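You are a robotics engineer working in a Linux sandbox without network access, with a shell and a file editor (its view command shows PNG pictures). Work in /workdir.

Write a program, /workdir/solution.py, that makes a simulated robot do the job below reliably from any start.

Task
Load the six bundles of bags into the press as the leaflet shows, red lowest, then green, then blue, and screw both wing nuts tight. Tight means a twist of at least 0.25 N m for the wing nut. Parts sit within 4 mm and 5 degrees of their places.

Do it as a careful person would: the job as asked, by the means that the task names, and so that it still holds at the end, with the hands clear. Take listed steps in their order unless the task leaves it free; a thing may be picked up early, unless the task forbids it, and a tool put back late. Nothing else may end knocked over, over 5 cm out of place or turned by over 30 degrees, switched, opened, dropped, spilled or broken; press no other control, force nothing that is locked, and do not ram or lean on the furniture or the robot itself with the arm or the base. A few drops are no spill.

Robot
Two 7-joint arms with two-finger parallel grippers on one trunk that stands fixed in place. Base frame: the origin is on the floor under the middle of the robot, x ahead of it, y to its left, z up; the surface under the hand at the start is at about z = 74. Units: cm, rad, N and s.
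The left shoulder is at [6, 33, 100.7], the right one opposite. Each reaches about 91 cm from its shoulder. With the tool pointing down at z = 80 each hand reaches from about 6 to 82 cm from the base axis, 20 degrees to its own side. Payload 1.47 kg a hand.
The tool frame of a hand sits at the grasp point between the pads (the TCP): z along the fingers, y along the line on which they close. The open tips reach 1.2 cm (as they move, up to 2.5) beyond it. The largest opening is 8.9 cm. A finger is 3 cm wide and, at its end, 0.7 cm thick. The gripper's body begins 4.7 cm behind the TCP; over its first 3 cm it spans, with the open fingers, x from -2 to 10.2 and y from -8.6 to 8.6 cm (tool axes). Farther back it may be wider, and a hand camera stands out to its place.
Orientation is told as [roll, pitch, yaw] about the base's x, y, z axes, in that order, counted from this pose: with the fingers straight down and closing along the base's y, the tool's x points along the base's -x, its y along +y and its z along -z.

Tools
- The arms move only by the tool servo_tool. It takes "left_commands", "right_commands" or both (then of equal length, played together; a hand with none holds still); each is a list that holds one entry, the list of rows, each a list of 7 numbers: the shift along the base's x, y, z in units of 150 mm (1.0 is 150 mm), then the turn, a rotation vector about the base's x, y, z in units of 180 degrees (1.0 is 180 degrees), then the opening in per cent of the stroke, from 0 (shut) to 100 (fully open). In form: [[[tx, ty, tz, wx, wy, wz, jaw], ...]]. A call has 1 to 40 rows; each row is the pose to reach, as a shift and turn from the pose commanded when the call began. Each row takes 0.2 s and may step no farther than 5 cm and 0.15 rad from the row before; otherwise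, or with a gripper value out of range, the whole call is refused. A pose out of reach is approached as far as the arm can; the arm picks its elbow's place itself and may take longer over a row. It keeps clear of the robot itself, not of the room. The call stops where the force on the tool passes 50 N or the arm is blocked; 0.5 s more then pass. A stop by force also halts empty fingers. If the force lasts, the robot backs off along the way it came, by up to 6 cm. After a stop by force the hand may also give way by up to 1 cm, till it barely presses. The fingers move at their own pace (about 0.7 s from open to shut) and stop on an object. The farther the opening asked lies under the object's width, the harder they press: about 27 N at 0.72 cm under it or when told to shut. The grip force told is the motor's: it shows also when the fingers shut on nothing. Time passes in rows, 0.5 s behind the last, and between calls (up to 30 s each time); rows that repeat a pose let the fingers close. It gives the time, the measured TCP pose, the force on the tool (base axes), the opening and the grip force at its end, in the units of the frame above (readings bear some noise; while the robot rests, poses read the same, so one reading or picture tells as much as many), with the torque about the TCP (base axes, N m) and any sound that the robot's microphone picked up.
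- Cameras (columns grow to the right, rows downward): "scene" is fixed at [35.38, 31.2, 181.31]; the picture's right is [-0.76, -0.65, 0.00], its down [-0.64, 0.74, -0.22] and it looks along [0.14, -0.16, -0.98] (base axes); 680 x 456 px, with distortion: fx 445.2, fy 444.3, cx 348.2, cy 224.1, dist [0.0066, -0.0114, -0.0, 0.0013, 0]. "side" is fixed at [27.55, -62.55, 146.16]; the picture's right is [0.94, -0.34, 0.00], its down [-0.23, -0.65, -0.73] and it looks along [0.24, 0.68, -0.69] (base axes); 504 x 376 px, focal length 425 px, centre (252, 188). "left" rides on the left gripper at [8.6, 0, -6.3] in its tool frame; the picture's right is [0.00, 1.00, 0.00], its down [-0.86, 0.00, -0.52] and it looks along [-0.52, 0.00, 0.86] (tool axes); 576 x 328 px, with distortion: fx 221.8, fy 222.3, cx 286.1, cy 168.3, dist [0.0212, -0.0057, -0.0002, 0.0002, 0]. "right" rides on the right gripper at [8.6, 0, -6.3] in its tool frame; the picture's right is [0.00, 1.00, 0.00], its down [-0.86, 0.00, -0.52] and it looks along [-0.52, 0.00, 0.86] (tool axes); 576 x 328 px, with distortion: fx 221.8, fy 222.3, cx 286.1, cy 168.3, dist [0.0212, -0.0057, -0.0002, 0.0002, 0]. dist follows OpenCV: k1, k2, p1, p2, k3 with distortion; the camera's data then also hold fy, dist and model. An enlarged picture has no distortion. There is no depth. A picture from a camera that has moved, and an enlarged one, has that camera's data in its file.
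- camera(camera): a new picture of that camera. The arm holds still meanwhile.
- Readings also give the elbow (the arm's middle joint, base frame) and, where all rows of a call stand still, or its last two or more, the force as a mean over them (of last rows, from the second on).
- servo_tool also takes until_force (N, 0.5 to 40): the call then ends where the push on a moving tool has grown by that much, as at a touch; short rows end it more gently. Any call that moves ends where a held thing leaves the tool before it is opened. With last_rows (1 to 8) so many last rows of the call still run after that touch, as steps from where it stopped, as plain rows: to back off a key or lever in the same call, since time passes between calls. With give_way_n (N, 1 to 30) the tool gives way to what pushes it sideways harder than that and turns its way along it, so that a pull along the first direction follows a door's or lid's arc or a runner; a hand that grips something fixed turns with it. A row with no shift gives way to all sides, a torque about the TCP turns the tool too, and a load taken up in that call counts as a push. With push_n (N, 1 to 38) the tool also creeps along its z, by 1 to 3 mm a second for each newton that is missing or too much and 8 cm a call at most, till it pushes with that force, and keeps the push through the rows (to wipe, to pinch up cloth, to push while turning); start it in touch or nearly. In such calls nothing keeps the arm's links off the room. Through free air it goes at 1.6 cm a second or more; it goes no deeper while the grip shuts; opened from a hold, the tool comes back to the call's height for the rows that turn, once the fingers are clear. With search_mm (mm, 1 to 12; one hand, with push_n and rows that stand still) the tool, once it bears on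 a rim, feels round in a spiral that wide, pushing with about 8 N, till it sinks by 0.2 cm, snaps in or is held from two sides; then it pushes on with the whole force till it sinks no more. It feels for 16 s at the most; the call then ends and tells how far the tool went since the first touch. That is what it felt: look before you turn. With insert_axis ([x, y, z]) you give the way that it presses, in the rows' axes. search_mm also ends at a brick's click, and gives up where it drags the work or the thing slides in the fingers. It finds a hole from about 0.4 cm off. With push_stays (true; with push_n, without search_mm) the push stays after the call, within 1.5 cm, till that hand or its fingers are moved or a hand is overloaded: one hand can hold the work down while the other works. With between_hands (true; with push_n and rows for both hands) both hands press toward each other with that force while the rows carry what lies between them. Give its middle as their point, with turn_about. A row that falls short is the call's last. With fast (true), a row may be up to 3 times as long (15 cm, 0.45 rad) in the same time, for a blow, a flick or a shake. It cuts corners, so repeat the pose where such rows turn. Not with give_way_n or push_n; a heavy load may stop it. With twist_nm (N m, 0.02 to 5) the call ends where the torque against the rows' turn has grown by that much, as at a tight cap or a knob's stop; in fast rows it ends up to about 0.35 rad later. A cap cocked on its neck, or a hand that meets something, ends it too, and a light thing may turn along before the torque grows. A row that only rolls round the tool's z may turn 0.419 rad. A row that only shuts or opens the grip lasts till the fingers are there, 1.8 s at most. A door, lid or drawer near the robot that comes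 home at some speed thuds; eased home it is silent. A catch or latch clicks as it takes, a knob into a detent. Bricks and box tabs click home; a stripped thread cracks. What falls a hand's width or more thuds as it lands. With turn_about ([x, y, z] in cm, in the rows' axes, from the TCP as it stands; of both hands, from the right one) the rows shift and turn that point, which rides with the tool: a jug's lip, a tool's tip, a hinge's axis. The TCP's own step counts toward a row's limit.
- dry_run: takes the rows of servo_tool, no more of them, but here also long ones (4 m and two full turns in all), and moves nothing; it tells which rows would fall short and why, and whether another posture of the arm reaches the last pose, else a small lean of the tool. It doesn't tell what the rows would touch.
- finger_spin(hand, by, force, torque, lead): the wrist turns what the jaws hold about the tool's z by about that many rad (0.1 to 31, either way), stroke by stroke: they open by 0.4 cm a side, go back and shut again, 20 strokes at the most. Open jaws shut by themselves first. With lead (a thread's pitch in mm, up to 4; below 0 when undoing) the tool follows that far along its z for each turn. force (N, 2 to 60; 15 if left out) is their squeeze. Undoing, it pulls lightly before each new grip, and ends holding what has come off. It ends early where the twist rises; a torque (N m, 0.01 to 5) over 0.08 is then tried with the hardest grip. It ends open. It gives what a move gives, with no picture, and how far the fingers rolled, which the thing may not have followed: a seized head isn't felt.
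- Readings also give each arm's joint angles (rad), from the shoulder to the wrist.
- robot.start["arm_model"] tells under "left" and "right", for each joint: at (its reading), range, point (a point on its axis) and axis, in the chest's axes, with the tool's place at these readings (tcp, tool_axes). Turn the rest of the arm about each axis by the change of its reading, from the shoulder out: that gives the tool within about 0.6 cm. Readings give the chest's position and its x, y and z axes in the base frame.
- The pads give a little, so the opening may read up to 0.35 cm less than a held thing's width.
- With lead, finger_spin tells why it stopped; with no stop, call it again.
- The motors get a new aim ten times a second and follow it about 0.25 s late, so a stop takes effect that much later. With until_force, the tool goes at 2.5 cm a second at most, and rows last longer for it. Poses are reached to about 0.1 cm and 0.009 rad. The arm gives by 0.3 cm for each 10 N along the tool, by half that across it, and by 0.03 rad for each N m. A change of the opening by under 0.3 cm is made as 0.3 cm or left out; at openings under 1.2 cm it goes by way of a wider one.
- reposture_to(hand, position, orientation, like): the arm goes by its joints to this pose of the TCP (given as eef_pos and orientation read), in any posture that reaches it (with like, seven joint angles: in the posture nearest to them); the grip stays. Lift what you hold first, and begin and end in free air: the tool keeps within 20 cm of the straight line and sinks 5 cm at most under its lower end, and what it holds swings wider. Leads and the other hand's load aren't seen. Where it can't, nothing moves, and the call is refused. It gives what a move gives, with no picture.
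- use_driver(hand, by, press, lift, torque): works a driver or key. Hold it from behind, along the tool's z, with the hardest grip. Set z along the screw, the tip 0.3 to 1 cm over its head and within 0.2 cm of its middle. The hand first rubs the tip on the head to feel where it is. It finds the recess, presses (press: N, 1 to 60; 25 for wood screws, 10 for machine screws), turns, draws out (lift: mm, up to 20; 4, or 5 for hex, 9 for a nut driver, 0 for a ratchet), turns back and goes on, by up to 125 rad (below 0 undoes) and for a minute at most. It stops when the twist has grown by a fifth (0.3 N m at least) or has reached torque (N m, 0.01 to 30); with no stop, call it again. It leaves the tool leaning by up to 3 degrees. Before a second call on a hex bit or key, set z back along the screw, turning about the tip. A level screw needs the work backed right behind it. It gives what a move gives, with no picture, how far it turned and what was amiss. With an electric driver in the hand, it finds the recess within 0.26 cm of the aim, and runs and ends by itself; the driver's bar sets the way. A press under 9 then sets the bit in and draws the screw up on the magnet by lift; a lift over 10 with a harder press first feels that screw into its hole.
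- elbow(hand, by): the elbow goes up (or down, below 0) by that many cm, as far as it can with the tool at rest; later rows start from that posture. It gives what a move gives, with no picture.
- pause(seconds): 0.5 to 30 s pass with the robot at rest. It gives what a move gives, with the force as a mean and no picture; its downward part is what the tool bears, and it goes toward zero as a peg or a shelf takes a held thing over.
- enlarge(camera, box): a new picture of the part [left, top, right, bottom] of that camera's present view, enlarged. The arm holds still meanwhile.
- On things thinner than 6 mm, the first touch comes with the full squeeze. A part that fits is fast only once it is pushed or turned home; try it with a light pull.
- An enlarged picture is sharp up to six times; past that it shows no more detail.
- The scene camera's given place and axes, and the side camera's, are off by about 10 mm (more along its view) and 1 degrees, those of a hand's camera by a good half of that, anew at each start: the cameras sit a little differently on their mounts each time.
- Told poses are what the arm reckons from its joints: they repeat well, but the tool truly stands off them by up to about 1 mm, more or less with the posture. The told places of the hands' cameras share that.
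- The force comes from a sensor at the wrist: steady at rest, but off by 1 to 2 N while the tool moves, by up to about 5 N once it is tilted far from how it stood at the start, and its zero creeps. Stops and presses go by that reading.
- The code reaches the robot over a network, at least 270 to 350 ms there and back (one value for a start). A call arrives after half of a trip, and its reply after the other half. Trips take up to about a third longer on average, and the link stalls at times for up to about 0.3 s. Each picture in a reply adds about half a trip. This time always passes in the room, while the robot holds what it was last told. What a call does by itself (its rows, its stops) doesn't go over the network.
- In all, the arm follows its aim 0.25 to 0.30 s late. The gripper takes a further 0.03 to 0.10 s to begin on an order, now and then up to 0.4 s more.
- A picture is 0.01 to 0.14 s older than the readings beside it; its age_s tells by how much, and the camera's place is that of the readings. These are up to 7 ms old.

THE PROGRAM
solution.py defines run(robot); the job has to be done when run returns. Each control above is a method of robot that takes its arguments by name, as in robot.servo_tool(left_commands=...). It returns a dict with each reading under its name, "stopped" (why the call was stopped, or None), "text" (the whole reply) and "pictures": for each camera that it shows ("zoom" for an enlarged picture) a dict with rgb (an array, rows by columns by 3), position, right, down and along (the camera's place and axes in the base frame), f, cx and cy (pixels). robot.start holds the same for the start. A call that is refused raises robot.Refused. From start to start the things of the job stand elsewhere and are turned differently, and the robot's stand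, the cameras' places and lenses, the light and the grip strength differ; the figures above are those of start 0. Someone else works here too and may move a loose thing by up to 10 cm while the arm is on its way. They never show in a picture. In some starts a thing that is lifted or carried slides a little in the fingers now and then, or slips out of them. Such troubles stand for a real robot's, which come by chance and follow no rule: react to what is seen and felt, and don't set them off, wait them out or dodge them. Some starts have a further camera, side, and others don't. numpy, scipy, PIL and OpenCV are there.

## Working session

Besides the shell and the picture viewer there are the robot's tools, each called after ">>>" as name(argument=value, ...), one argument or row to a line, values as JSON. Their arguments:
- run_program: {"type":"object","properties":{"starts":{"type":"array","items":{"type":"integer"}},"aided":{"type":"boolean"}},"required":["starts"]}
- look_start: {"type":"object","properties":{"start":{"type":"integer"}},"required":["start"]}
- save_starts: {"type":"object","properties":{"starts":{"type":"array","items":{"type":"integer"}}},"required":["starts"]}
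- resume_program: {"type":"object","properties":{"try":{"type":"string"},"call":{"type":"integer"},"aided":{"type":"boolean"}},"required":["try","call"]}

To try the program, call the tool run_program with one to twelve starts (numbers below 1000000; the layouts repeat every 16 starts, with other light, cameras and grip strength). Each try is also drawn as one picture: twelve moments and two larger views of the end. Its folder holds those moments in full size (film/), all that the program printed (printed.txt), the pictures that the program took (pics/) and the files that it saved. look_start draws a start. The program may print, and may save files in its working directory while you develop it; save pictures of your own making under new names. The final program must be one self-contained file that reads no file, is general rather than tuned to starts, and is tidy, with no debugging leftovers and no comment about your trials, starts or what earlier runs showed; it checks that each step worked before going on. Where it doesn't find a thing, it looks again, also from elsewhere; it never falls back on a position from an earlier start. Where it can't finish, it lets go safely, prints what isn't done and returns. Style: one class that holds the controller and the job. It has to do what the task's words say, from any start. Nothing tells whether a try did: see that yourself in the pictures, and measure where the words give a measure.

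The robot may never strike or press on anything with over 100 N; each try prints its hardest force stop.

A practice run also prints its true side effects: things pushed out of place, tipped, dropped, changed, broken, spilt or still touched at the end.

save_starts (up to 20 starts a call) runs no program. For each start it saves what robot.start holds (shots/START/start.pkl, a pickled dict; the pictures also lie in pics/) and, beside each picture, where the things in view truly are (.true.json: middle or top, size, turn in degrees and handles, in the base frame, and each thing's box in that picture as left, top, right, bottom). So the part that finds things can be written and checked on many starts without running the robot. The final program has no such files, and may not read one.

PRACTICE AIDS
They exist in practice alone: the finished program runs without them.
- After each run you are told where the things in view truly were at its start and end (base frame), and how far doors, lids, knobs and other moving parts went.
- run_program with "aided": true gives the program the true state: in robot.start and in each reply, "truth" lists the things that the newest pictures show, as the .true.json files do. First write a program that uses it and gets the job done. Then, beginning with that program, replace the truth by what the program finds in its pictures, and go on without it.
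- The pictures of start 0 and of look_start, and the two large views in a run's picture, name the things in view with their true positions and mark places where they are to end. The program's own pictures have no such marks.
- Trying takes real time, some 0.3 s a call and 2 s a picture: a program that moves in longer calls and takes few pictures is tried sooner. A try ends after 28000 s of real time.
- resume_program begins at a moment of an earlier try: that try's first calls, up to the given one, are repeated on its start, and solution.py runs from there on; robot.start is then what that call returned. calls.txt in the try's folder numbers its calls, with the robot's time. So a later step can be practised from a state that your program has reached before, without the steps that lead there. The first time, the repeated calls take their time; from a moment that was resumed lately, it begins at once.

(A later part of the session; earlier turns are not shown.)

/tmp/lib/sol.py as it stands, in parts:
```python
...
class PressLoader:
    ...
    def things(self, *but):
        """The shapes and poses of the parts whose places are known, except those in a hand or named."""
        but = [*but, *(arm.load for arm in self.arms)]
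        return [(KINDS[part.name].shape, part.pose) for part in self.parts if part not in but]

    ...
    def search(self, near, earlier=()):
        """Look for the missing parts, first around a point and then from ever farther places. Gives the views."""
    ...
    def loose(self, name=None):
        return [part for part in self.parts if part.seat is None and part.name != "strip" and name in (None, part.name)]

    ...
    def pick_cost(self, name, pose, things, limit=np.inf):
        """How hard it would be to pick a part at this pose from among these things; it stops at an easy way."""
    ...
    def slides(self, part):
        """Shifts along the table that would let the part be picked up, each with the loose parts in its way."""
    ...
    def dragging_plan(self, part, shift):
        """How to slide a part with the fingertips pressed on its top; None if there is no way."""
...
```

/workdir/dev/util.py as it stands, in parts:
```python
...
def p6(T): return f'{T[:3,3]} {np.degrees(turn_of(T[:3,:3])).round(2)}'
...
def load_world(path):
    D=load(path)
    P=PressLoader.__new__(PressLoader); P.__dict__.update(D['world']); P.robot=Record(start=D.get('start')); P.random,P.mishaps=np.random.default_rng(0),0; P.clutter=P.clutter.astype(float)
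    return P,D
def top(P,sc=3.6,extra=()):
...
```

```bash
cd /workdir
for r in 016_start2 016_start3 016_start4 016_start6; do echo == $r; grep -A1 "fit buffer" runs/$r/log.txt | grep "gap=" | sed 's/.*gap=/gap=/' | sort | uniq -c | sort -rn | head -8; done
echo; for r in 017_start1 017_start3 017_start5 017_start14; do echo == $r; grep -A1 "fit buffer" runs/$r/log.txt | grep "gap=2" | sed 's/.*gap=/gap=/' | head -14 | tr '\n' ';'; echo; done
W=150 dev/lg 017_start1 384 440 | grep -v "sup 0\.[0-6]" | head -70
```

```text
== 016_start2
      1 gap=3.81 g=0.1
      1 gap=2.28 g=25.9
      1 gap=2.28 g=25.7
      1 gap=2.28 g=25.6
      1 gap=2.28 g=25.5
      1 gap=2.28 g=25.3
== 016_start3
      1 gap=3.88 g=0.1
      1 gap=3.84 g=0.0
      1 gap=3.15 g=0.1
      1 gap=2.36 g=18.2
      1 gap=2.24 g=15.7
== 016_start4
      1 gap=3.84 g=0.0
      1 gap=3.15 g=0.2
      1 gap=2.28 g=25.7
      1 gap=2.28 g=25.5
      1 gap=2.28 g=25.4
      1 gap=2.28 g=24.9
== 016_start6
      2 gap=2.3 g=21.5
      1 gap=3.85 g=0.0
      1 gap=3.82 g=0.1
      1 gap=3.24 g=0.2
      1 gap=2.3 g=21.4
      1 gap=2.23 g=16.6

== 017_start1
gap=2.43 g=1.9;gap=2.52 g=2.2;gap=2.25 g=15.6;gap=2.25 g=15.7;gap=2.25 g=15.6;gap=2.19 g=16.1;gap=2.19 g=16.2;gap=2.19 g=16.0;gap=2.19 g=16.5;gap=2.19 g=16.6;gap=2.19 g=16.6;gap=2.19 g=15.3;gap=2.19 g=15.5;gap=2.19 g=16.0;
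== 017_start3
gap=2.47 g=2.2;gap=2.43 g=2.2;
== 017_start5
gap=2.51 g=2.9;gap=2.51 g=3.3;gap=2.51 g=3.1;gap=2.51 g=3.6;gap=2.51 g=3.6;gap=2.51 g=3.6;gap=2.51 g=4.1;gap=2.51 g=2.3;
== 017_start14
gap=2.51 g=3.3;gap=2.41 g=1.3;gap=2.11 g=18.8;gap=2.11 g=18.4;gap=2.11 g=19.1;gap=2.11 g=19.0;gap=2.15 g=16.1;gap=2.15 g=15.8;gap=2.15 g=16.0;gap=2.15 g=16.3;gap=2.15 g=16.4;gap=2.15 g=16.1;gap=2.15 g=16.6;gap=2.15 g=16.4;
384 camera {camera: right}
## fit buffer sup 0.94 n 111 moved [-0.11 -0.02 -0.16] [0. 0.3 0. ] vs truth [-0.09 -0.07 -0.16] yaw -130.7/-112.0
385 t=891.9 r p=[63.85 -4.48 98.06] F=[ 0.7 0.4 -0.4] T=[-0.07 0.07 -0.02] gap=2.52 g=2.4
386 enlarge {camera: right, box: [143, 148, 431, 312]}
## fit buffer sup 0.95 n 111 moved [ 0.03 -0.01 0.06] [-0.2 -0.3 0. ] vs truth [-0.02 -0.12 -0.08] yaw -130.7/-112.0
## fit bed sup 0.90 n 62 moved [ 0.09 -0.01 0.01] [0. 0. 0.2] vs truth [ 0.15 -0.1 0.06] yaw 89.8/-90.0
387 t=893.9 r p=[64.46 -4.64 97.95] F=[ 0.8 0.4 -0.4] T=[-0.07 0.07 -0.04] gap=2.52 g=2.6
388 {until_force: 2.5} t=897.6 r p=[64.51 -4.71 91.36] F=[ 0.8 0.5 -0.4] T=[-0.07 0.09 -0.02] gap=2.43 g=0.3
## MISHAP the buffer is not in the fingers
389 pause {seconds: 1.0} t=899.4 r p=[64.52 -4.69 91.4 ] F=[ 0.7 0.5 -0.4] T=[-0.08 0.07 -0.02] gap=2.43 g=0.7
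390 t=901.7 r p=[64.51 -4.73 97.94] F=[ 0.6 0. -0.4] T=[-0.02 0.04 -0.02] gap=2.43 g=0.2
391 t=903.3 r p=[ 64.27 -4.62 104.01] F=[ 0.8 0.4 -0.4] T=[-0.09 0.1 -0.04] gap=2.43 g=1.2
392 t=905.0 r p=[ 64.28 -4.62 104. ] F=[ 1. 0.6 -0.5] T=[-0.1 0.12 -0.05] gap=8.88 g=0.0
 | heard: thud, thud
393 reposture_to {hand: right} t=907.4 r p=[ 60.64 -6.58 105.01] F=[ 0.7 0.3 -0.4] T=[-0.05 0.07 0. ] gap=8.88 g=0.1
394 camera {camera: right}
## fit buffer sup 0.72 n 117 moved [ 0.2 1. -0. ] [0. 0. 0.] vs truth [ 0.8 0.01 -0.3 ] yaw 0.0/-37.0
## fit buffer sup 0.82 n 117 moved [-0.34 0.41 0.01] [-0. -0. -8.5] vs truth [ 0.01 -0.08 0.11] yaw 166.5/-37.0
395 reposture_to {hand: right} t=911.8 r p=[ 29.97 -38.02 109.99] F=[ 0.5 0.2 -0.4] T=[-0.05 0.05 -0.01] gap=8.88 g=0.0
396 t=913.5 l p=[ 30.04 33.03 110. ] F=[-0.3 0.1 0.4] T=[-0.01 -0.01 0. ] gap=8.88 g=0.0
397 reposture_to {hand: left} t=917.4 l p=[ 60.99 -2.53 105. ] F=[0.1 2.8 1.7] T=[-0.3 0.14 -0.18] gap=8.88 g=0.1
398 camera {camera: left}
## fit buffer sup 0.80 n 96 moved [-0.06 0.07 0. ] [-0. 0. -8.8] vs truth [0.3 0.33 0.1 ] yaw 146.2/-37.0
## dump 398 recovered
399 t=929.8 l p=[ 61.07 -2.61 105. ] F=[0.2 2.7 1.8] T=[-0.26 0.17 -0.17] gap=3.81 g=0.0
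400 reposture_to {hand: left} t=932.8 l p=[ 35.45 -0.36 104.02] F=[0.2 0.1 0.3] T=[-0.02 0.06 0. ] gap=3.81 g=0.0
401 t=935.3 l p=[35.43 -0.4 84.91] F=[-0.3 0.4 0.6] T=[-0.04 0. 0. ] gap=3.81 g=0.0
402 enlarge {camera: left, box: [144, 70, 432, 234]}
## fit buffer sup 0.98 n 127 moved [-0.3 -0.43 -0.07] [ 0.1 -0. -4.1] vs truth [-0. -0.1 0.03] yaw 142.1/-37.0
403 t=937.3 l p=[35.19 -0.87 84.83] F=[0. 0.5 0.2] T=[-0.06 0.05 0. ] gap=3.81 g=0.1
404 {until_force: 2.5} t=941.3 l p=[35.16 -0.82 76.87] F=[-0.3 0.1 0.3] T=[ 0. -0.01 0. ] gap=3.81 g=0.1
405 enlarge {camera: left, box: [146, 149, 434, 313]}
## fit buffer sup 0.85 n 126 moved [ 0.05 0.05 -0.03] [-0. 0. -0.1] vs truth [ 0.05 -0.06 -0.01] yaw 142.1/-37.0
406 t=943.5 l p=[35.16 -0.82 76.89] F=[-0.4 0. 0.6] T=[ 0. -0.01 0. ] gap=2.25 g=15.6
407 t=945.7 l p=[35.15 -0.77 79.84] F=[0. 0.4 0.1] T=[-0.04 0.04 0. ] gap=2.25 g=15.6
408 t=947.8 l p=[35.13 -0.8 84.98] F=[-0.1 0. 0. ] T=[0.01 0.02 0. ] gap=2.25 g=15.7
409 t=950.2 l p=[ 35.46 -0.37 104. ] F=[-0.2 -0.2 0. ] T=[0.04 0. 0.01] gap=2.25 g=15.9
410 reposture_to {hand: left} t=953.2 l p=[ 51.09 5. 103.98] F=[-0.1 0.5 0.3] T=[-0.07 0.03 0.01] gap=2.25 g=15.4
411 camera {camera: left}
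## fit buffer sup 0.94 n 80 moved [ 0.15 0.02 -0.17] [-0. 0.2 -0. ] vs truth [ 0.1 -0.1 -0.16] yaw 89.4/-90.0
412 t=956.2 l p=[50.87 5.04 85.1 ] F=[-0.3 0.1 0.3] T=[0. 0. 0.] gap=2.25 g=15.7
413 enlarge {camera: left, box: [146, 149, 434, 313]}
## fit buffer sup 0.80 n 80 moved [-0.05 -0.02 0.04] [-0. -0.2 0. ] vs truth [ 0.14 -0.07 -0.2 ] yaw 89.5/-90.0
414 t=958.2 l p=[50.96 4.97 85.14] F=[0. 0.1 0.3] T=[0. 0.04 0. ] gap=2.25 g=15.6
415 {until_force: 2.5} t=962.8 l p=[50.93 4.99 76.86] F=[-0.3 0.2 0.6] T=[0.03 0.03 0.01] gap=2.25 g=15.4 TOUCH r18
## height -0.24
416 t=964.2 l p=[50.94 4.99 76.86] F=[0.2 0.1 0.1] T=[0. 0.07 0. ] gap=3.15 g=0.1
417 t=966.1 l p=[50.92 5.03 78.87] F=[ 0.1 -0.2 -0.1] T=[0.05 0.05 0. ] gap=3.15 g=0.0
418 t=968.2 l p=[50.93 4.97 84.89] F=[-0.1 0.1 -0.2] T=[0. 0.01 0. ] gap=3.15 g=0.1
419 t=970.6 l p=[ 51.12 5.07 104.03] F=[0.1 0. 0.4] T=[0.02 0.04 0.01] gap=3.15 g=0.0
## dump 419 buffer
420 t=979.6 l p=[ 51.11 5.06 103.98] F=[0.2 0. 0.3] T=[0.01 0.06 0.01] gap=3.75 g=0.0
421 reposture_to {hand: left} t=981.1 l p=[ 51.04 5. 104.01] F=[-0.2 0.3 0.2] T=[-0.03 0. 0. ] gap=3.75 g=0.1
422 t=983.6 l p=[51.16 4.96 84.94] F=[-0.2 0.1 0. ] T=[0.01 0.01 0. ] gap=3.75 g=0.0
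423 enlarge {camera: left, box: [146, 69, 434, 233]}
## fit buffer sup 0.94 n 126 moved [-0.18 -0.03 -0.05] [-0. -0.1 -0.2] vs truth [-0.08 -0.13 0.05] yaw 89.4/-90.0
424 t=985.5 l p=[50.94 5.01 84.85] F=[-0.1 0.3 0. ] T=[-0.03 0.02 0.01] gap=3.75 g=0.0
425 {until_force: 2.5} t=989.6 l p=[50.87 4.99 76.86] F=[0. 0.4 0.1] T=[-0.04 0.04 0. ] gap=3.75 g=0.1
426 enlarge {camera: left, box: [146, 150, 434, 314]}
## fit buffer sup 0.97 n 126 moved [ 0.05 0.02 -0.06] [-0. 0. -0.1] vs truth [-0.03 -0.11 -0.01] yaw 89.3/-90.0
427 t=991.6 l p=[50.87 4.99 76.88] F=[-0.1 0.3 0.1] T=[-0.03 0. 0.01] gap=2.19 g=16.1
428 t=993.8 l p=[50.9 4.94 79.86] F=[-0.2 0. 0.1] T=[0.01 0. 0. ] gap=2.19 g=16.6
429 t=995.9 l p=[50.94 5. 84.94] F=[-0.1 0.2 -0.1] T=[-0.01 0.02 0. ] gap=2.19 g=16.3
430 t=998.4 l p=[ 51.1 5.01 103.99] F=[-0.1 0.2 0.1] T=[-0.02 0.02 0. ] gap=2.19 g=16.8
431 reposture_to {hand: left} t=1000.3 l p=[ 48.05 -7.11 103.98] F=[-0.2 0.3 0.3] T=[-0.01 0. 0.01] gap=2.19 g=16.8
432 camera {camera: left}
## fit buffer sup 0.95 n 80 moved [ 0.17 -0.02 -0.18] [-0. -0.1 -0.1] vs truth [ 0.13 -0.23 -0.16] yaw 88.8/-90.0
433 t=1003.3 l p=[47.87 -6.83 85.16] F=[0.1 0.1 0.2] T=[0.01 0.05 0. ] gap=2.19 g=16.2
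434 enlarge {camera: left, box: [146, 150, 434, 314]}
## fit buffer sup 0.76 n 80 moved [-0.06 -0.01 0.04] [-0. 0.1 -0.1] vs truth [ 0.09 -0.15 -0.14] yaw 89.7/-90.0
```

```bash
cd /workdir; W=150 dev/lg 017_start5 318 376 | grep -v "fit buffer sup 0\.[0-6].*vs truth \[ *-\?[0-9][0-9]" | head -90
```

```text
318 t=723.1 l p=[62.06 3.58 91.23] F=[-0.4 0. -0.9] T=[ 0.01 -0.04 0.02] gap=3.57 g=0.0
319 t=725.1 l p=[62.01 3.58 97.42] F=[-0.5 -0.4 -0.6] T=[ 0.07 -0.06 0.03] gap=3.57 g=0.0
320 camera {camera: left}
## fit bed sup 0.97 n 96 moved [-0.08 0.04 0.06] [-0. 0. -0.3] vs truth [-0.02 -0.09 0.11] yaw 89.6/-90.0
## fit beam sup 0.99 n 211 moved [0.03 0.05 0.02] [ 0.3 -0. 0.3] vs truth [-0.09 -0.04 0.08] yaw -90.2/90.0
## seat beam 0.99 [0.03 0.05 0.02] 0.4
321 t=727.5 l p=[ 58.07 3.56 104.02] F=[-0.4 -0.1 -0.8] T=[ 0.03 -0.05 0.03] gap=3.57 g=0.0
## dump 321 beam
322 t=758.8 l p=[ 58.06 3.58 103.97] F=[-0.5 -0.3 -0.9] T=[ 0.06 -0.06 0.02] gap=3.84 g=0.1
323 reposture_to {hand: left} t=764.5 l p=[ 35.94 -4.01 103.94] F=[-0.1 -0.3 -1.2] T=[0.06 0. 0.01] gap=3.84 g=0.0
324 t=766.9 l p=[36.05 -4.04 84.92] F=[-0.5 -0.2 -0.8] T=[ 0.05 -0.06 0.02] gap=3.84 g=0.0
325 enlarge {camera: left, box: [142, 70, 430, 234]}
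## fit buffer sup 0.99 n 126 moved [-0.13 0.02 -0.03] [ 0. 0. -0.] vs truth [-0.03 -0.08 -0.03] yaw 89.9/-14.0
326 t=768.9 l p=[35.88 -3.97 84.87] F=[-0.1 0.1 -1.2] T=[0.01 0. 0.02] gap=3.84 g=0.1
327 {until_force: 2.5} t=773.1 l p=[35.83 -3.93 76.78] F=[-0.4 0. -0.9] T=[ 0.02 -0.03 0.03] gap=3.84 g=0.1
328 enlarge {camera: left, box: [138, 144, 426, 308]}
## fit buffer sup 0.96 n 125 moved [0.04 0.04 0. ] [-0. 0. 0.] vs truth [ 0.01 -0.04 -0.02] yaw 89.9/-14.0
329 t=775.0 l p=[35.84 -3.95 76.83] F=[-0.5 -0.1 -1. ] T=[ 0.04 -0.06 0.03] gap=2.51 g=4.1
330 t=777.2 l p=[35.87 -3.99 79.79] F=[-0.4 -0.3 -1.3] T=[ 0.06 -0.05 0.01] gap=2.51 g=4.4
331 t=779.3 l p=[35.87 -3.97 84.94] F=[-0.3 0. -1.2] T=[ 0.03 -0.03 0.02] gap=2.51 g=4.1
332 t=781.7 l p=[ 35.96 -4.01 103.97] F=[ 0. -0.2 -1.1] T=[0.05 0. 0.02] gap=2.51 g=4.3
333 reposture_to {hand: left} t=785.4 l p=[ 62.02 12.3 104.02] F=[-0.5 -0.3 -1.2] T=[ 0.07 -0.04 0.02] gap=2.51 g=4.5
334 camera {camera: left}
## fit buffer sup 0.94 n 109 moved [-0.14 0.03 -0.15] [-0.1 -0.3 0. ] vs truth [-0.27 -0.02 -0.13] yaw -130.2/126.0
## fit bed sup 0.86 n 360 moved [-0.13 0.05 0.09] [ 0. -0.4 -0.6] vs truth [-0.07 -0.09 0.14] yaw 89.3/-90.0
335 t=787.6 l p=[62.21 12.36 97.68] F=[-0.3 -0.1 -1.2] T=[ 0.05 -0.03 0.03] gap=2.51 g=4.1
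336 enlarge {camera: left, box: [139, 145, 427, 309]}
## fit buffer sup 0.89 n 109 moved [-0.01 -0. -0.01] [0.1 0.5 0. ] vs truth [-0.2 0.05 -0.18] yaw -130.7/126.0
## fit bed sup 0.88 n 65 moved [-0.06 0.07 0.03] [-0. 0. 0.1] vs truth [ 0. -0.06 0.08] yaw 90.0/-90.0
337 t=789.5 l p=[62.21 12.35 97.71] F=[-0.8 -0.2 -1.3] T=[ 0.05 -0.11 0.03] gap=2.51 g=4.1
338 {until_force: 2.5} t=792.2 l p=[62.2 12.37 94.34] F=[-0.1 -0.2 -1.3] T=[ 0.06 -0.05 0.01] gap=2.58 g=5.7 TOUCH r9
## height 3.25
339 t=793.6 l p=[62.24 12.37 95.02] F=[-0.3 -0.2 -1.2] T=[ 0.04 -0.04 0.02] gap=2.58 g=5.8
340 t=795.1 l p=[62.14 12.4 95.09] F=[-0.2 -0.1 -1.2] T=[ 0.04 -0.03 0.02] gap=2.58 g=6.0
341 {until_force: 2.5} t=796.8 l p=[62.22 12.36 94.04] F=[ 1.3 -0.5 -2.3] T=[ 0.03 -0.07 0.02] gap=2.58 g=5.5 TOUCH r4
## height 2.95
342 t=798.4 l p=[62.22 12.36 94.82] F=[-0.4 -0.3 -1.2] T=[ 0.06 -0.05 0.02] gap=2.58 g=5.6
343 t=799.9 l p=[62.19 12.29 94.8 ] F=[-0.1 -0.1 -1.1] T=[ 0.04 -0.01 0.02] gap=2.58 g=6.2
344 {until_force: 2.5} t=801.5 l p=[62.23 12.33 93.93] F=[ 1.3 -0.2 -2.1] T=[ 0.08 -0.04 0.02] gap=2.55 g=5.1 TOUCH r4
## height 2.84
345 t=803.0 l p=[62.14 12.2 94.72] F=[-0.3 0.1 -1.2] T=[ 0.02 -0.02 0.02] gap=2.58 g=5.2
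346 t=804.4 l p=[62.29 12.49 94.6 ] F=[-0.5 0. -1. ] T=[ 0.03 -0.05 0.02] gap=2.58 g=5.4
347 {until_force: 2.5} t=805.9 l p=[62.3 12.44 94.11] F=[-0.3 -0.2 -1.3] T=[ 0.05 -0.02 0.02] gap=2.55 g=4.7 TOUCH r3
## height 3.02
348 t=807.3 l p=[62.33 12.44 94.82] F=[-0.5 -0.4 -1.2] T=[ 0.08 -0.06 0.01] gap=2.55 g=5.2
349 t=808.8 l p=[62.05 12.36 94.81] F=[-0.5 -0.2 -1.1] T=[ 0.05 -0.06 0.02] gap=2.55 g=4.8
350 {until_force: 2.5} t=810.2 l p=[62.08 12.32 94.32] F=[ 0. 0. -1.] T=[0.03 0. 0.01] gap=2.51 g=3.8 TOUCH r3
## height 3.23
351 t=811.6 l p=[62.07 12.41 95.1 ] F=[-0.3 -0.1 -1. ] T=[ 0.03 -0.03 0.02] gap=2.51 g=3.8
352 t=813.0 l p=[62.32 12.23 95. ] F=[-0.2 -0.3 -1.1] T=[ 0.06 -0.01 0.02] gap=2.51 g=3.8
353 {until_force: 2.5} t=814.9 l p=[62.35 12.26 93.64] F=[ 0. 0.5 -0.7] T=[0.05 0.01 0.01] gap=2.39 g=0.8 TOUCH r5
## MISHAP the buffer is not in the fingers
354 pause {seconds: 1.0} t=816.7 r p=[ 30. -37.94 110.05] F=[ 0.4 0.8 -0.5] T=[-0.11 0.05 -0.03] gap=5.59 g=0.1
355 t=818.5 l p=[62.29 12.24 97.53] F=[-0.2 -0.5 -1.2] T=[ 0.09 -0.02 0.02] gap=2.39 g=0.0
356 t=820.2 l p=[ 62.12 12.38 104.03] F=[-0.3 -0.2 -1.2] T=[ 0.06 -0.05 0.03] gap=2.39 g=0.9
357 t=822.1 l p=[ 62.12 12.37 104. ] F=[-0.1 0. -0.4] T=[ 0.03 -0.01 0.02] gap=8.85 g=0.0
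 | heard: thud
358 reposture_to {hand: left} t=824.7 l p=[ 58.34 13.53 104.97] F=[-0.2 -0.6 -0.9] T=[ 0.1 -0.13 0.07] gap=8.89 g=0.0
359 camera {camera: left}
## fit buffer sup 0.55 n 29 moved [0.13 0.04 0. ] [-0. 0. 0.] vs truth [ 0.68 2.14 -17.7 ] yaw 0.0/97.0
## fit buffer sup 0.72 n 32 moved [-0.16 -0.24 -0. ] [-0. -0. 3.1] vs truth [ 0.39 2.36 -17.3 ] yaw 178.1/97.0
## dump 359 recovered
360 t=856.8 l p=[ 58.36 13.5 104.98] F=[-0.2 -0.5 -0.7] T=[ 0.1 -0.1 0.06] gap=3.8 g=0.1
361 reposture_to {hand: left} t=860.2 l p=[ 35.98 1.93 104.01] F=[-0.7 0. -0.7] T=[ 0.02 -0.08 0.03] gap=3.8 g=0.1
362 t=862.7 l p=[35.97 2.05 84.81] F=[-0.4 0.2 -0.8] T=[-0.01 -0.04 0.02] gap=3.8 g=0.1
363 enlarge {camera: left, box: [140, 71, 428, 235]}
## fit buffer sup 0.99 n 125 moved [-0.07 0.02 -0.02] [ 0. 0. -0.] vs truth [ 0.03 0.02 -0.02] yaw -90.1/64.0
364 t=864.6 l p=[35.97 2.05 84.83] F=[-0.4 0. -0.8] T=[ 0.03 -0.05 0.03] gap=3.8 g=0.0
365 {until_force: 2.5} t=868.8 l p=[35.96 1.94 76.92] F=[-0.4 0. -1. ] T=[ 0.02 -0.04 0.03] gap=3.8 g=0.1
366 enlarge {camera: left, box: [141, 142, 429, 306]}
## fit buffer sup 0.97 n 126 moved [0.05 0.01 0.03] [ 0. 0. -0.] vs truth [0.08 0.03 0.01] yaw -90.1/64.0
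367 t=870.7 l p=[35.94 1.95 76.89] F=[-0.6 -0.1 -0.9] T=[ 0.03 -0.06 0.02] gap=2.51 g=2.3
368 t=872.9 l p=[35.93 1.97 79.87] F=[-0.5 -0.2 -1.3] T=[ 0.04 -0.06 0.03] gap=2.51 g=3.0
369 t=874.9 l p=[35.96 1.99 84.91] F=[-0.3 0.1 -1. ] T=[ 0.01 -0.04 0.01] gap=2.51 g=2.4
370 t=877.3 l p=[ 35.9 1.99 104.01] F=[-0.5 0. -1.1] T=[ 0.01 -0.05 0.04] gap=2.51 g=3.2
371 reposture_to {hand: left} t=881.0 l p=[ 62.06 12.3 103.93] F=[-0.3 0.4 -1.2] T=[-0.03 -0.02 0.03] gap=2.51 g=2.3
372 camera {camera: left}
## fit buffer sup 0.94 n 109 moved [-0.12 0.14 -0.09] [-0. -0.2 0. ] vs truth [-0.22 -0.03 -0.17] yaw 49.7/-157.0
## fit bed sup 0.84 n 375 moved [-0.12 -0.04 -0.06] [ 0. -0.3 -0.6] vs truth [-0.06 -0.18 -0.01] yaw 89.3/-90.0
373 t=883.2 l p=[62.19 12.29 97.68] F=[-0.2 -0.1 -1.1] T=[0.04 0. 0.04] gap=2.51 g=3.3
374 enlarge {camera: left, box: [139, 144, 427, 308]}
## fit buffer sup 0.86 n 109 moved [-0.01 -0. 0. ] [0. 0.6 0. ] vs truth [-0.19 -0.02 -0.12] yaw 49.6/-157.0
## fit bed sup 0.30 n 64 moved [ 0.32 -0.07 -0.07] [-0. 0. -0.7] vs truth [ 0.38 -0.21 -0.02] yaw 89.2/-90.0
## MISHAP the press is not where it was
375 pause {seconds: 1.0} t=885.5 r p=[ 30. -37.94 110.05] F=[ 0.4 0.7 -0.3] T=[-0.09 0.06 -0.03] gap=5.59 g=0.0
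376 t=887.2 l p=[ 62.07 12.32 104. ] F=[-0.5 -0.1 -1. ] T=[ 0.03 -0.06 0.02] gap=2.51 g=2.1
## dump 376 recovered
```

```bash
cd /workdir; rm -rf runs/017_start1/pics runs/017_start14/pics; for r in 017_start1 017_start14; do ls runs/$r/w*.pkl | tail -n +32 | xargs rm -f; ls runs/$r/fits/* | awk -F'[/_]' '$(NF-1)+0>500' | xargs rm -f; done
python - <<'EOF'
import re,glob
for f in sorted(glob.glob('runs/01[567]*/log.txt')):
    L=[l for l in open(f) if re.match(r'\d+ ',l)][:700]
    last=None; n=0; prev=None
    for l in L:
        m=re.search(r't=([\d.]+) . p=\[([^\]]*)\].*gap=([\d.]+) g=([\d.]+)',l)
        if not m: continue
        t,p,gap,g=float(m[1]),[float(x) for x in m[2].split()],float(m[3]),float(m[4])
        if g>1.5 and (prev is None or prev<=1.5): last=(t,p); n+=1
        prev=g
        if 'left the tool' in l: print(f[5:-8],l.split()[0],l.split()[1],'carry#',n,'dt %.1f'%(t-last[0]),'moved',[round(a-b,1) for a,b in zip(p,last[1])])
    print(f[5:-8],'carries',n)
EOF
W=170 dev/lg 017_start3 126 140 | grep -v "^##.*sup 0\.[0-4]"; W=170 dev/lg 017_start3 222 228;  W=200 dev/lg 017_start1 206 214
```

```text
015_start3 carries 2
016_start2 42 servo_tool carry# 1 dt 3.8 moved [-0.0, 0.1, 7.8]
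016_start2 carries 2
016_start3 146 servo_tool carry# 6 dt 6.0 moved [-0.1, 0.2, 20.5]
016_start3 carries 20
016_start4 carries 14
016_start6 carries 19
017_start0 carries 1
017_start1 carries 30
017_start14 carries 35
017_start3 70 reposture_to carry# 2 dt 8.6 moved [-1.0, -4.1, 26.6]
017_start3 115 reposture_to carry# 5 dt 8.7 moved [-6.8, -4.0, 24.8]
017_start3 157 servo_tool carry# 8 dt 2.0 moved [0.0, -0.0, 3.1]
017_start3 287 servo_tool carry# 14 dt 5.8 moved [0.2, 0.0, 19.6]
017_start3 305 servo_tool carry# 15 dt 6.3 moved [0.1, -0.0, 24.2]
017_start3 carries 23
017_start5 carries 18
017_start9 55 servo_tool carry# 1 dt 0.0 moved [0.0, 0.0, 0.0]
017_start9 carries 13
126 {until_force: 2.5} t=311.0 l p=[57.69 33.75 77.87] F=[ 0.7 -0.2 0. ] T=[0.03 0.09 0.01] gap=6.19 g=0.2
127 camera {camera: left}
## fit red bundle sup 0.84 n 266 moved [0. 0.1 0.12] [ 0. 0. -0.6] vs truth [ 0.02 0.12 -0.27] yaw 35.6/-144.0
128 t=313.2 l p=[57.72 33.74 77.92] F=[-0.1 -1. 1.1] T=[0.15 0.09 0. ] gap=5.05 g=23.2
129 t=315.4 l p=[57.71 33.73 80.9 ] F=[ 0.5 -0.5 -0.8] T=[ 0.07 0.05 -0.02] gap=5.05 g=23.2
130 t=317.5 l p=[57.68 33.75 85.84] F=[ 0.4 -0.3 -0.8] T=[ 0.04 0.04 -0.01] gap=5.05 g=23.4
131 t=319.9 l p=[ 57.78 33.73 104.01] F=[ 0.4 -0.6 -0.7] T=[ 0.08 0.03 -0.04] gap=5.05 g=23.6
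132 reposture_to {hand: left} t=323.1 l p=[ 60.73 -2.27 103.96] F=[-0.2 -0.4 -0.8] T=[ 0.06 -0.03 -0.01] gap=5.05 g=23.6
133 camera {camera: left}
## fit red bundle sup 0.98 n 266 moved [-0.01 0.09 0.11] [ 0.7 -5.5 0.8] vs truth [ 0.06 -0.05 -0.17] yaw -93.7/87.0
## fit bed sup 0.90 n 384 moved [0.06 0.15 0. ] [ 0.3 -0.2 0.1] vs truth [0.12 0.17 0.05] yaw 86.3/-93.0
134 t=326.0 l p=[60.98 -2.13 87.78] F=[-0.2 -0.4 -0.8] T=[ 0.05 -0.04 0. ] gap=5.05 g=23.0
135 camera {camera: left}
## fit red bundle sup 0.95 n 266 moved [-0.01 0.01 0.02] [ 0.5 -0.5 0. ] vs truth [-0.02 0.06 -0.1 ] yaw -93.5/87.0
## MISHAP the red bundle has shifted in the fingers
136 pause {seconds: 1.0} t=328.4 r p=[ 30.03 -37.96 109.99] F=[ 0.3 0.2 -0.4] T=[-0.02 0.03 -0.01] gap=5.59 g=0.1
137 t=330.6 l p=[ 60.77 -2.37 104.04] F=[-0.2 -0.5 -1. ] T=[ 0.06 -0.06 0.01] gap=5.05 g=23.7
## dump 137 recovered
138 reposture_to {hand: left} t=332.8 l p=[ 60.99 -2.26 104.05] F=[ 0.1 -0.6 -0.8] T=[ 0.09 -0.01 0.02] gap=5.05 g=23.2
139 camera {camera: left}
## fit red bundle sup 0.96 n 266 moved [-0. 0.01 0.01] [ 0.7 0. -0. ] vs truth [ 0.05 0. -0.15] yaw -93.7/86.0
## fit bed sup 0.85 n 381 moved [ 0.07 0.15 -0.01] [ 0.2 -0.2 0.2] vs truth [0.13 0.17 0.04] yaw 86.4/-93.0
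140 t=335.6 l p=[60.99 -2.08 87.72] F=[-0.3 -0.4 -0.8] T=[ 0.05 -0.06 0. ] gap=5.05 g=22.8
222 t=508.9 l p=[59.3 30.16 80.66] F=[ 0. 0. -1.5] T=[ 0. -0.02 -0.01] gap=5.02 g=24.2
223 t=511.0 l p=[59.33 30.14 85.72] F=[-0.4 -0.4 -1.3] T=[ 0.07 -0.06 0.01] gap=5.02 g=24.3
224 t=513.4 l p=[ 59.56 30.76 104.08] F=[-0.1 -0.6 -1.2] T=[ 0.09 -0.03 0.02] gap=5.02 g=23.8
225 reposture_to {hand: left} t=516.3 l p=[ 61.28 5.11 104. ] F=[-0.1 -0.5 -1.5] T=[ 0.07 -0.03 0. ] gap=5.02 g=24.1
226 camera {camera: left}
## fit green bundle sup 0.58 n 266 moved [-0.35 0.02 -0.09] [-0. -0.6 0.1] vs truth [-2.84 0.16 -0.07] yaw 86.2/-94.0
## fit green bundle sup 0.94 n 266 moved [ 2.52 -0.17 -0.08] [-0. -0.4 0.1] vs truth [ 0.02 -0.04 -0.06] yaw 86.1/-94.0
## MISHAP the green bundle has shifted in the fingers
227 pause {seconds: 1.0} t=518.7 r p=[ 30.01 -37.98 109.96] F=[ 0.3 0. -0.5] T=[0. 0.03 0. ] gap=8.89 g=0.0
## dump 227 recovered
228 reposture_to {hand: left} t=521.0 l p=[ 59.08 5.09 104.03] F=[ 0. -0.4 -1.3] T=[ 0.06 -0.01 0.01] gap=5.02 g=24.1
206 camera {camera: left}
## fit board sup 0.83 n 370 moved [-0.12 -0.13 0.08] [ 0.1 -0. -0.3] vs truth [ 0.03 -0.11 0.12] yaw -90.7/90.0
## fit green bundle sup 0.95 n 266 moved [-0.04 0.08 -0.16] [-0.1 0.2 -0.2] vs truth [-0.06 -0.09 -0.09] yaw 89.1/-90.0
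## seat green bundle 0.95 [-0.04 0.08 -0.16] 0.3
207 t=475.2 l p=[ 61.32 0.51 104.05] F=[1.5 1.8 1.8] T=[-0.25 0.33 -0.13] gap=5.61 g=0.0
## dump 207 green bundle
208 reposture_to {hand: left} t=478.9 l p=[ 30. 32.98 110.01] F=[0.2 0.6 0.2] T=[-0.08 0.05 0. ] gap=5.61 g=0.1
209 t=480.6 r p=[ 30. -37.92 110.01] F=[ 0.2 0.3 -0.1] T=[-0.03 0.03 0.01] gap=3.12 g=0.1
210 reposture_to {hand: right} t=483.5 r p=[ 52.06 -13.31 112.78] F=[ 0.5 0.4 -0.5] T=[-0.04 0.06 -0.01] gap=3.12 g=0.0
## REFUSED reposture_to it found no way there; nothing moved {hand: right, position: [40.5, 31.92, 104.0], orientation: [0.0, 0.54, -2.46], like: [1.17, 0.57, -0.04, 1.25, -0.28, 0.85, 0.59]}
## MISHAP it found no way there; nothing moved
211 pause {seconds: 1.0} t=485.6 r p=[ 52.06 -13.3 112.78] F=[ 0.4 0.3 -0.4] T=[-0.04 0.05 -0.01] gap=3.12 g=0.0
## dump 211 recovered
## REFUSED reposture_to it found no way there; nothing moved {hand: right, position: [40.5, 31.92, 104.0], orientation: [0.0, 0.54, -2.46], like: [1.17, 0.57, -0.04, 1.25, -0.28, 0.85, 0.59]}
## MISHAP it found no way there; nothing moved
212 pause {seconds: 1.0} t=489.1 r p=[ 52.06 -13.3 112.78] F=[ 0.5 0.3 -0.4] T=[-0.04 0.06 -0.01] gap=3.12 g=0.0
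## dump 212 recovered
213 reposture_to {hand: right} t=492.9 r p=[ 30.07 -37.93 110.02] F=[ 0.5 0.1 -0.4] T=[-0.01 0.07 0.01] gap=3.12 g=0.2
214 t=494.6 l p=[ 30.01 33.02 110.02] F=[-0.2 0.7 0.3] T=[-0.11 -0.02 0.01] gap=3.12 g=0.1
```

```bash
cd /workdir; W=170 dev/lg 017_start9 296 318 | grep -v "^##.*sup 0\.[0-6]" | head -50; ls runs/017_start9/w03*; cat > dev/p6.py <<'EOF'
from util import *
P,D=load_world(sys.argv[1]); name=sys.argv[2]
cv2.imwrite('/tmp/top.png',top(P,4.5))
for part in P.loose(name):
    print(p6(part.pose),'pick',P.pick_cost(part.name,part.pose,P.things(part)))
    for shift,bl in islice(P.slides(part),6):
        d=P.dragging_plan(part,shift) if not bl else None
        print(shift.round(1),[b.name for b in bl],d and round(d.cost,1))
EOF
cd dev; OMP_NUM_THREADS=1 python p6.py $(ls ../runs/017_start9/w03*|tail -1) 'blue bundle'
```

```text
296 t=714.4 r p=[ 82.78 -30.51 87. ] F=[-0.9 -0.3 -0.5] T=[ 0.03 -0.14 0.06] gap=0.0 g=21.7
297 camera {camera: right}
## fit blue bundle sup 1.00 n 336 moved [ 0.27 -0.05 -0.11] [ 0. -0.1 0. ] vs truth [ 0.16 0.06 -0.13] yaw 158.9/160.0
298 t=716.5 r p=[ 83.05 -30.59 87.05] F=[-0.5 -0.4 -0.5] T=[ 0.04 -0.11 0.05] gap=0.0 g=21.3
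299 {until_force: 2.5} t=721.0 r p=[ 83.11 -30.56 79.11] F=[-1. 0.1 0.6] T=[ 0.06 -0.12 0.06] gap=0.0 g=21.6 TOUCH r18
300 {push_n: 4, insert_axis: [0, 0, -1]} t=723.1 r p=[ 81.54 -28.77 79.11] F=[ 0.1 -1.5 3.2] T=[ 0.05 -0.16 0.1 ] gap=0.0 g=21.5
301 t=725.6 r p=[ 81.43 -28.7 86.62] F=[-0.6 -0.5 -0.8] T=[ 0.05 -0.12 0.06] gap=0.0 g=21.5
302 t=728.1 r p=[ 82.76 -30.53 104.05] F=[-0.6 -0.3 -0.3] T=[ 0.03 -0.09 0.03] gap=0.0 g=20.5
303 t=730.0 r p=[ 82.75 -30.53 103.98] F=[-0.6 -0.2 -0.4] T=[ 0.01 -0.1 0.03] gap=8.88 g=0.1
304 reposture_to {hand: right} t=734.3 r p=[ 77.43 -29.27 105.03] F=[-0.8 0.2 -0.4] T=[ 0. -0.13 -0.03] gap=8.88 g=0.1
305 camera {camera: right}
## fit blue bundle sup 1.00 n 266 moved [-0.05 0.02 -0.01] [ 0. -0. 1.8] vs truth [ 0.13 0.2 -0.01] yaw 166.8/167.0
## dump 305 blue bundle
306 t=738.4 r p=[ 77.43 -29.29 105.02] F=[-0.8 0. -0.4] T=[ 0.01 -0.14 -0.01] gap=0.0 g=22.8
307 reposture_to {hand: right} t=742.7 r p=[ 81.58 -28.62 103.98] F=[-1. -0.4 -0.4] T=[ 0.04 -0.16 0.05] gap=0.0 g=22.2
308 t=744.9 r p=[ 81.51 -28.65 87.05] F=[-0.3 -0.1 -0.9] T=[ 0. -0.11 0.02] gap=0.0 g=22.1
309 camera {camera: right}
## fit blue bundle sup 1.00 n 336 moved [ 0.03 -0.18 -0.14] [ 0. -0.1 -0.1] vs truth [ 0.16 0.02 -0.14] yaw 166.8/167.0
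310 t=747.0 r p=[ 81.6 -28.79 87. ] F=[-1. 0.1 -0.6] T=[-0.03 -0.16 0.02] gap=0.0 g=22.3
311 {until_force: 2.5} t=751.4 r p=[ 81.61 -28.89 79.13] F=[-0.5 -0.1 -0.5] T=[ 0. -0.09 0.03] gap=0.0 g=21.8 TOUCH r18
312 {push_n: 4, insert_axis: [0, 0, -1]} t=753.5 r p=[ 80.96 -26.43 79.1 ] F=[ 1. -0.9 3.3] T=[-0.02 -0.19 0.03] gap=0.0 g=22.4
313 t=756.0 r p=[ 80.83 -26.44 86.66] F=[-0.8 -0.6 -0.4] T=[ 0.07 -0.13 0.08] gap=0.0 g=21.6
314 t=758.3 r p=[ 81.48 -28.61 103.95] F=[-0.5 -0.1 -0.4] T=[ 0.01 -0.1 0.02] gap=0.0 g=22.5
315 t=760.2 r p=[ 81.48 -28.6 103.92] F=[-0.6 -0.1 -0.4] T=[ 0.01 -0.11 0.03] gap=8.88 g=0.1
316 reposture_to {hand: right} t=764.5 r p=[ 76.85 -27.08 105.03] F=[-0.7 -0.2 0. ] T=[ 0.04 -0.1 0. ] gap=8.88 g=0.1
317 camera {camera: right}
## fit blue bundle sup 1.00 n 266 moved [ 0.07 0.11 -0.01] [0. 0. 2.5] vs truth [ 0.1 0.14 -0.01] yaw 167.5/168.0
## dump 317 blue bundle
## MISHAP there is no way to fetch a blue bundle
318 pause {seconds: 1.0} t=768.7 r p=[ 76.86 -27.1 105.01] F=[-0.6 -0.1 0. ] T=[ 0.02 -0.08 -0.01] gap=8.88 g=0.0
## dump 318 recovered
## MISHAP there is no way to fetch a blue bundle
runs/017_start9/w0305.pkl
runs/017_start9/w0317.pkl
runs/017_start9/w0318.pkl
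runs/017_start9/w0319.pkl
runs/017_start9/w0320.pkl
runs/017_start9/w0321.pkl
runs/017_start9/w0322.pkl
[ 81.098 -26.363  73.992] [  0.    -0.   167.49] pick inf
```

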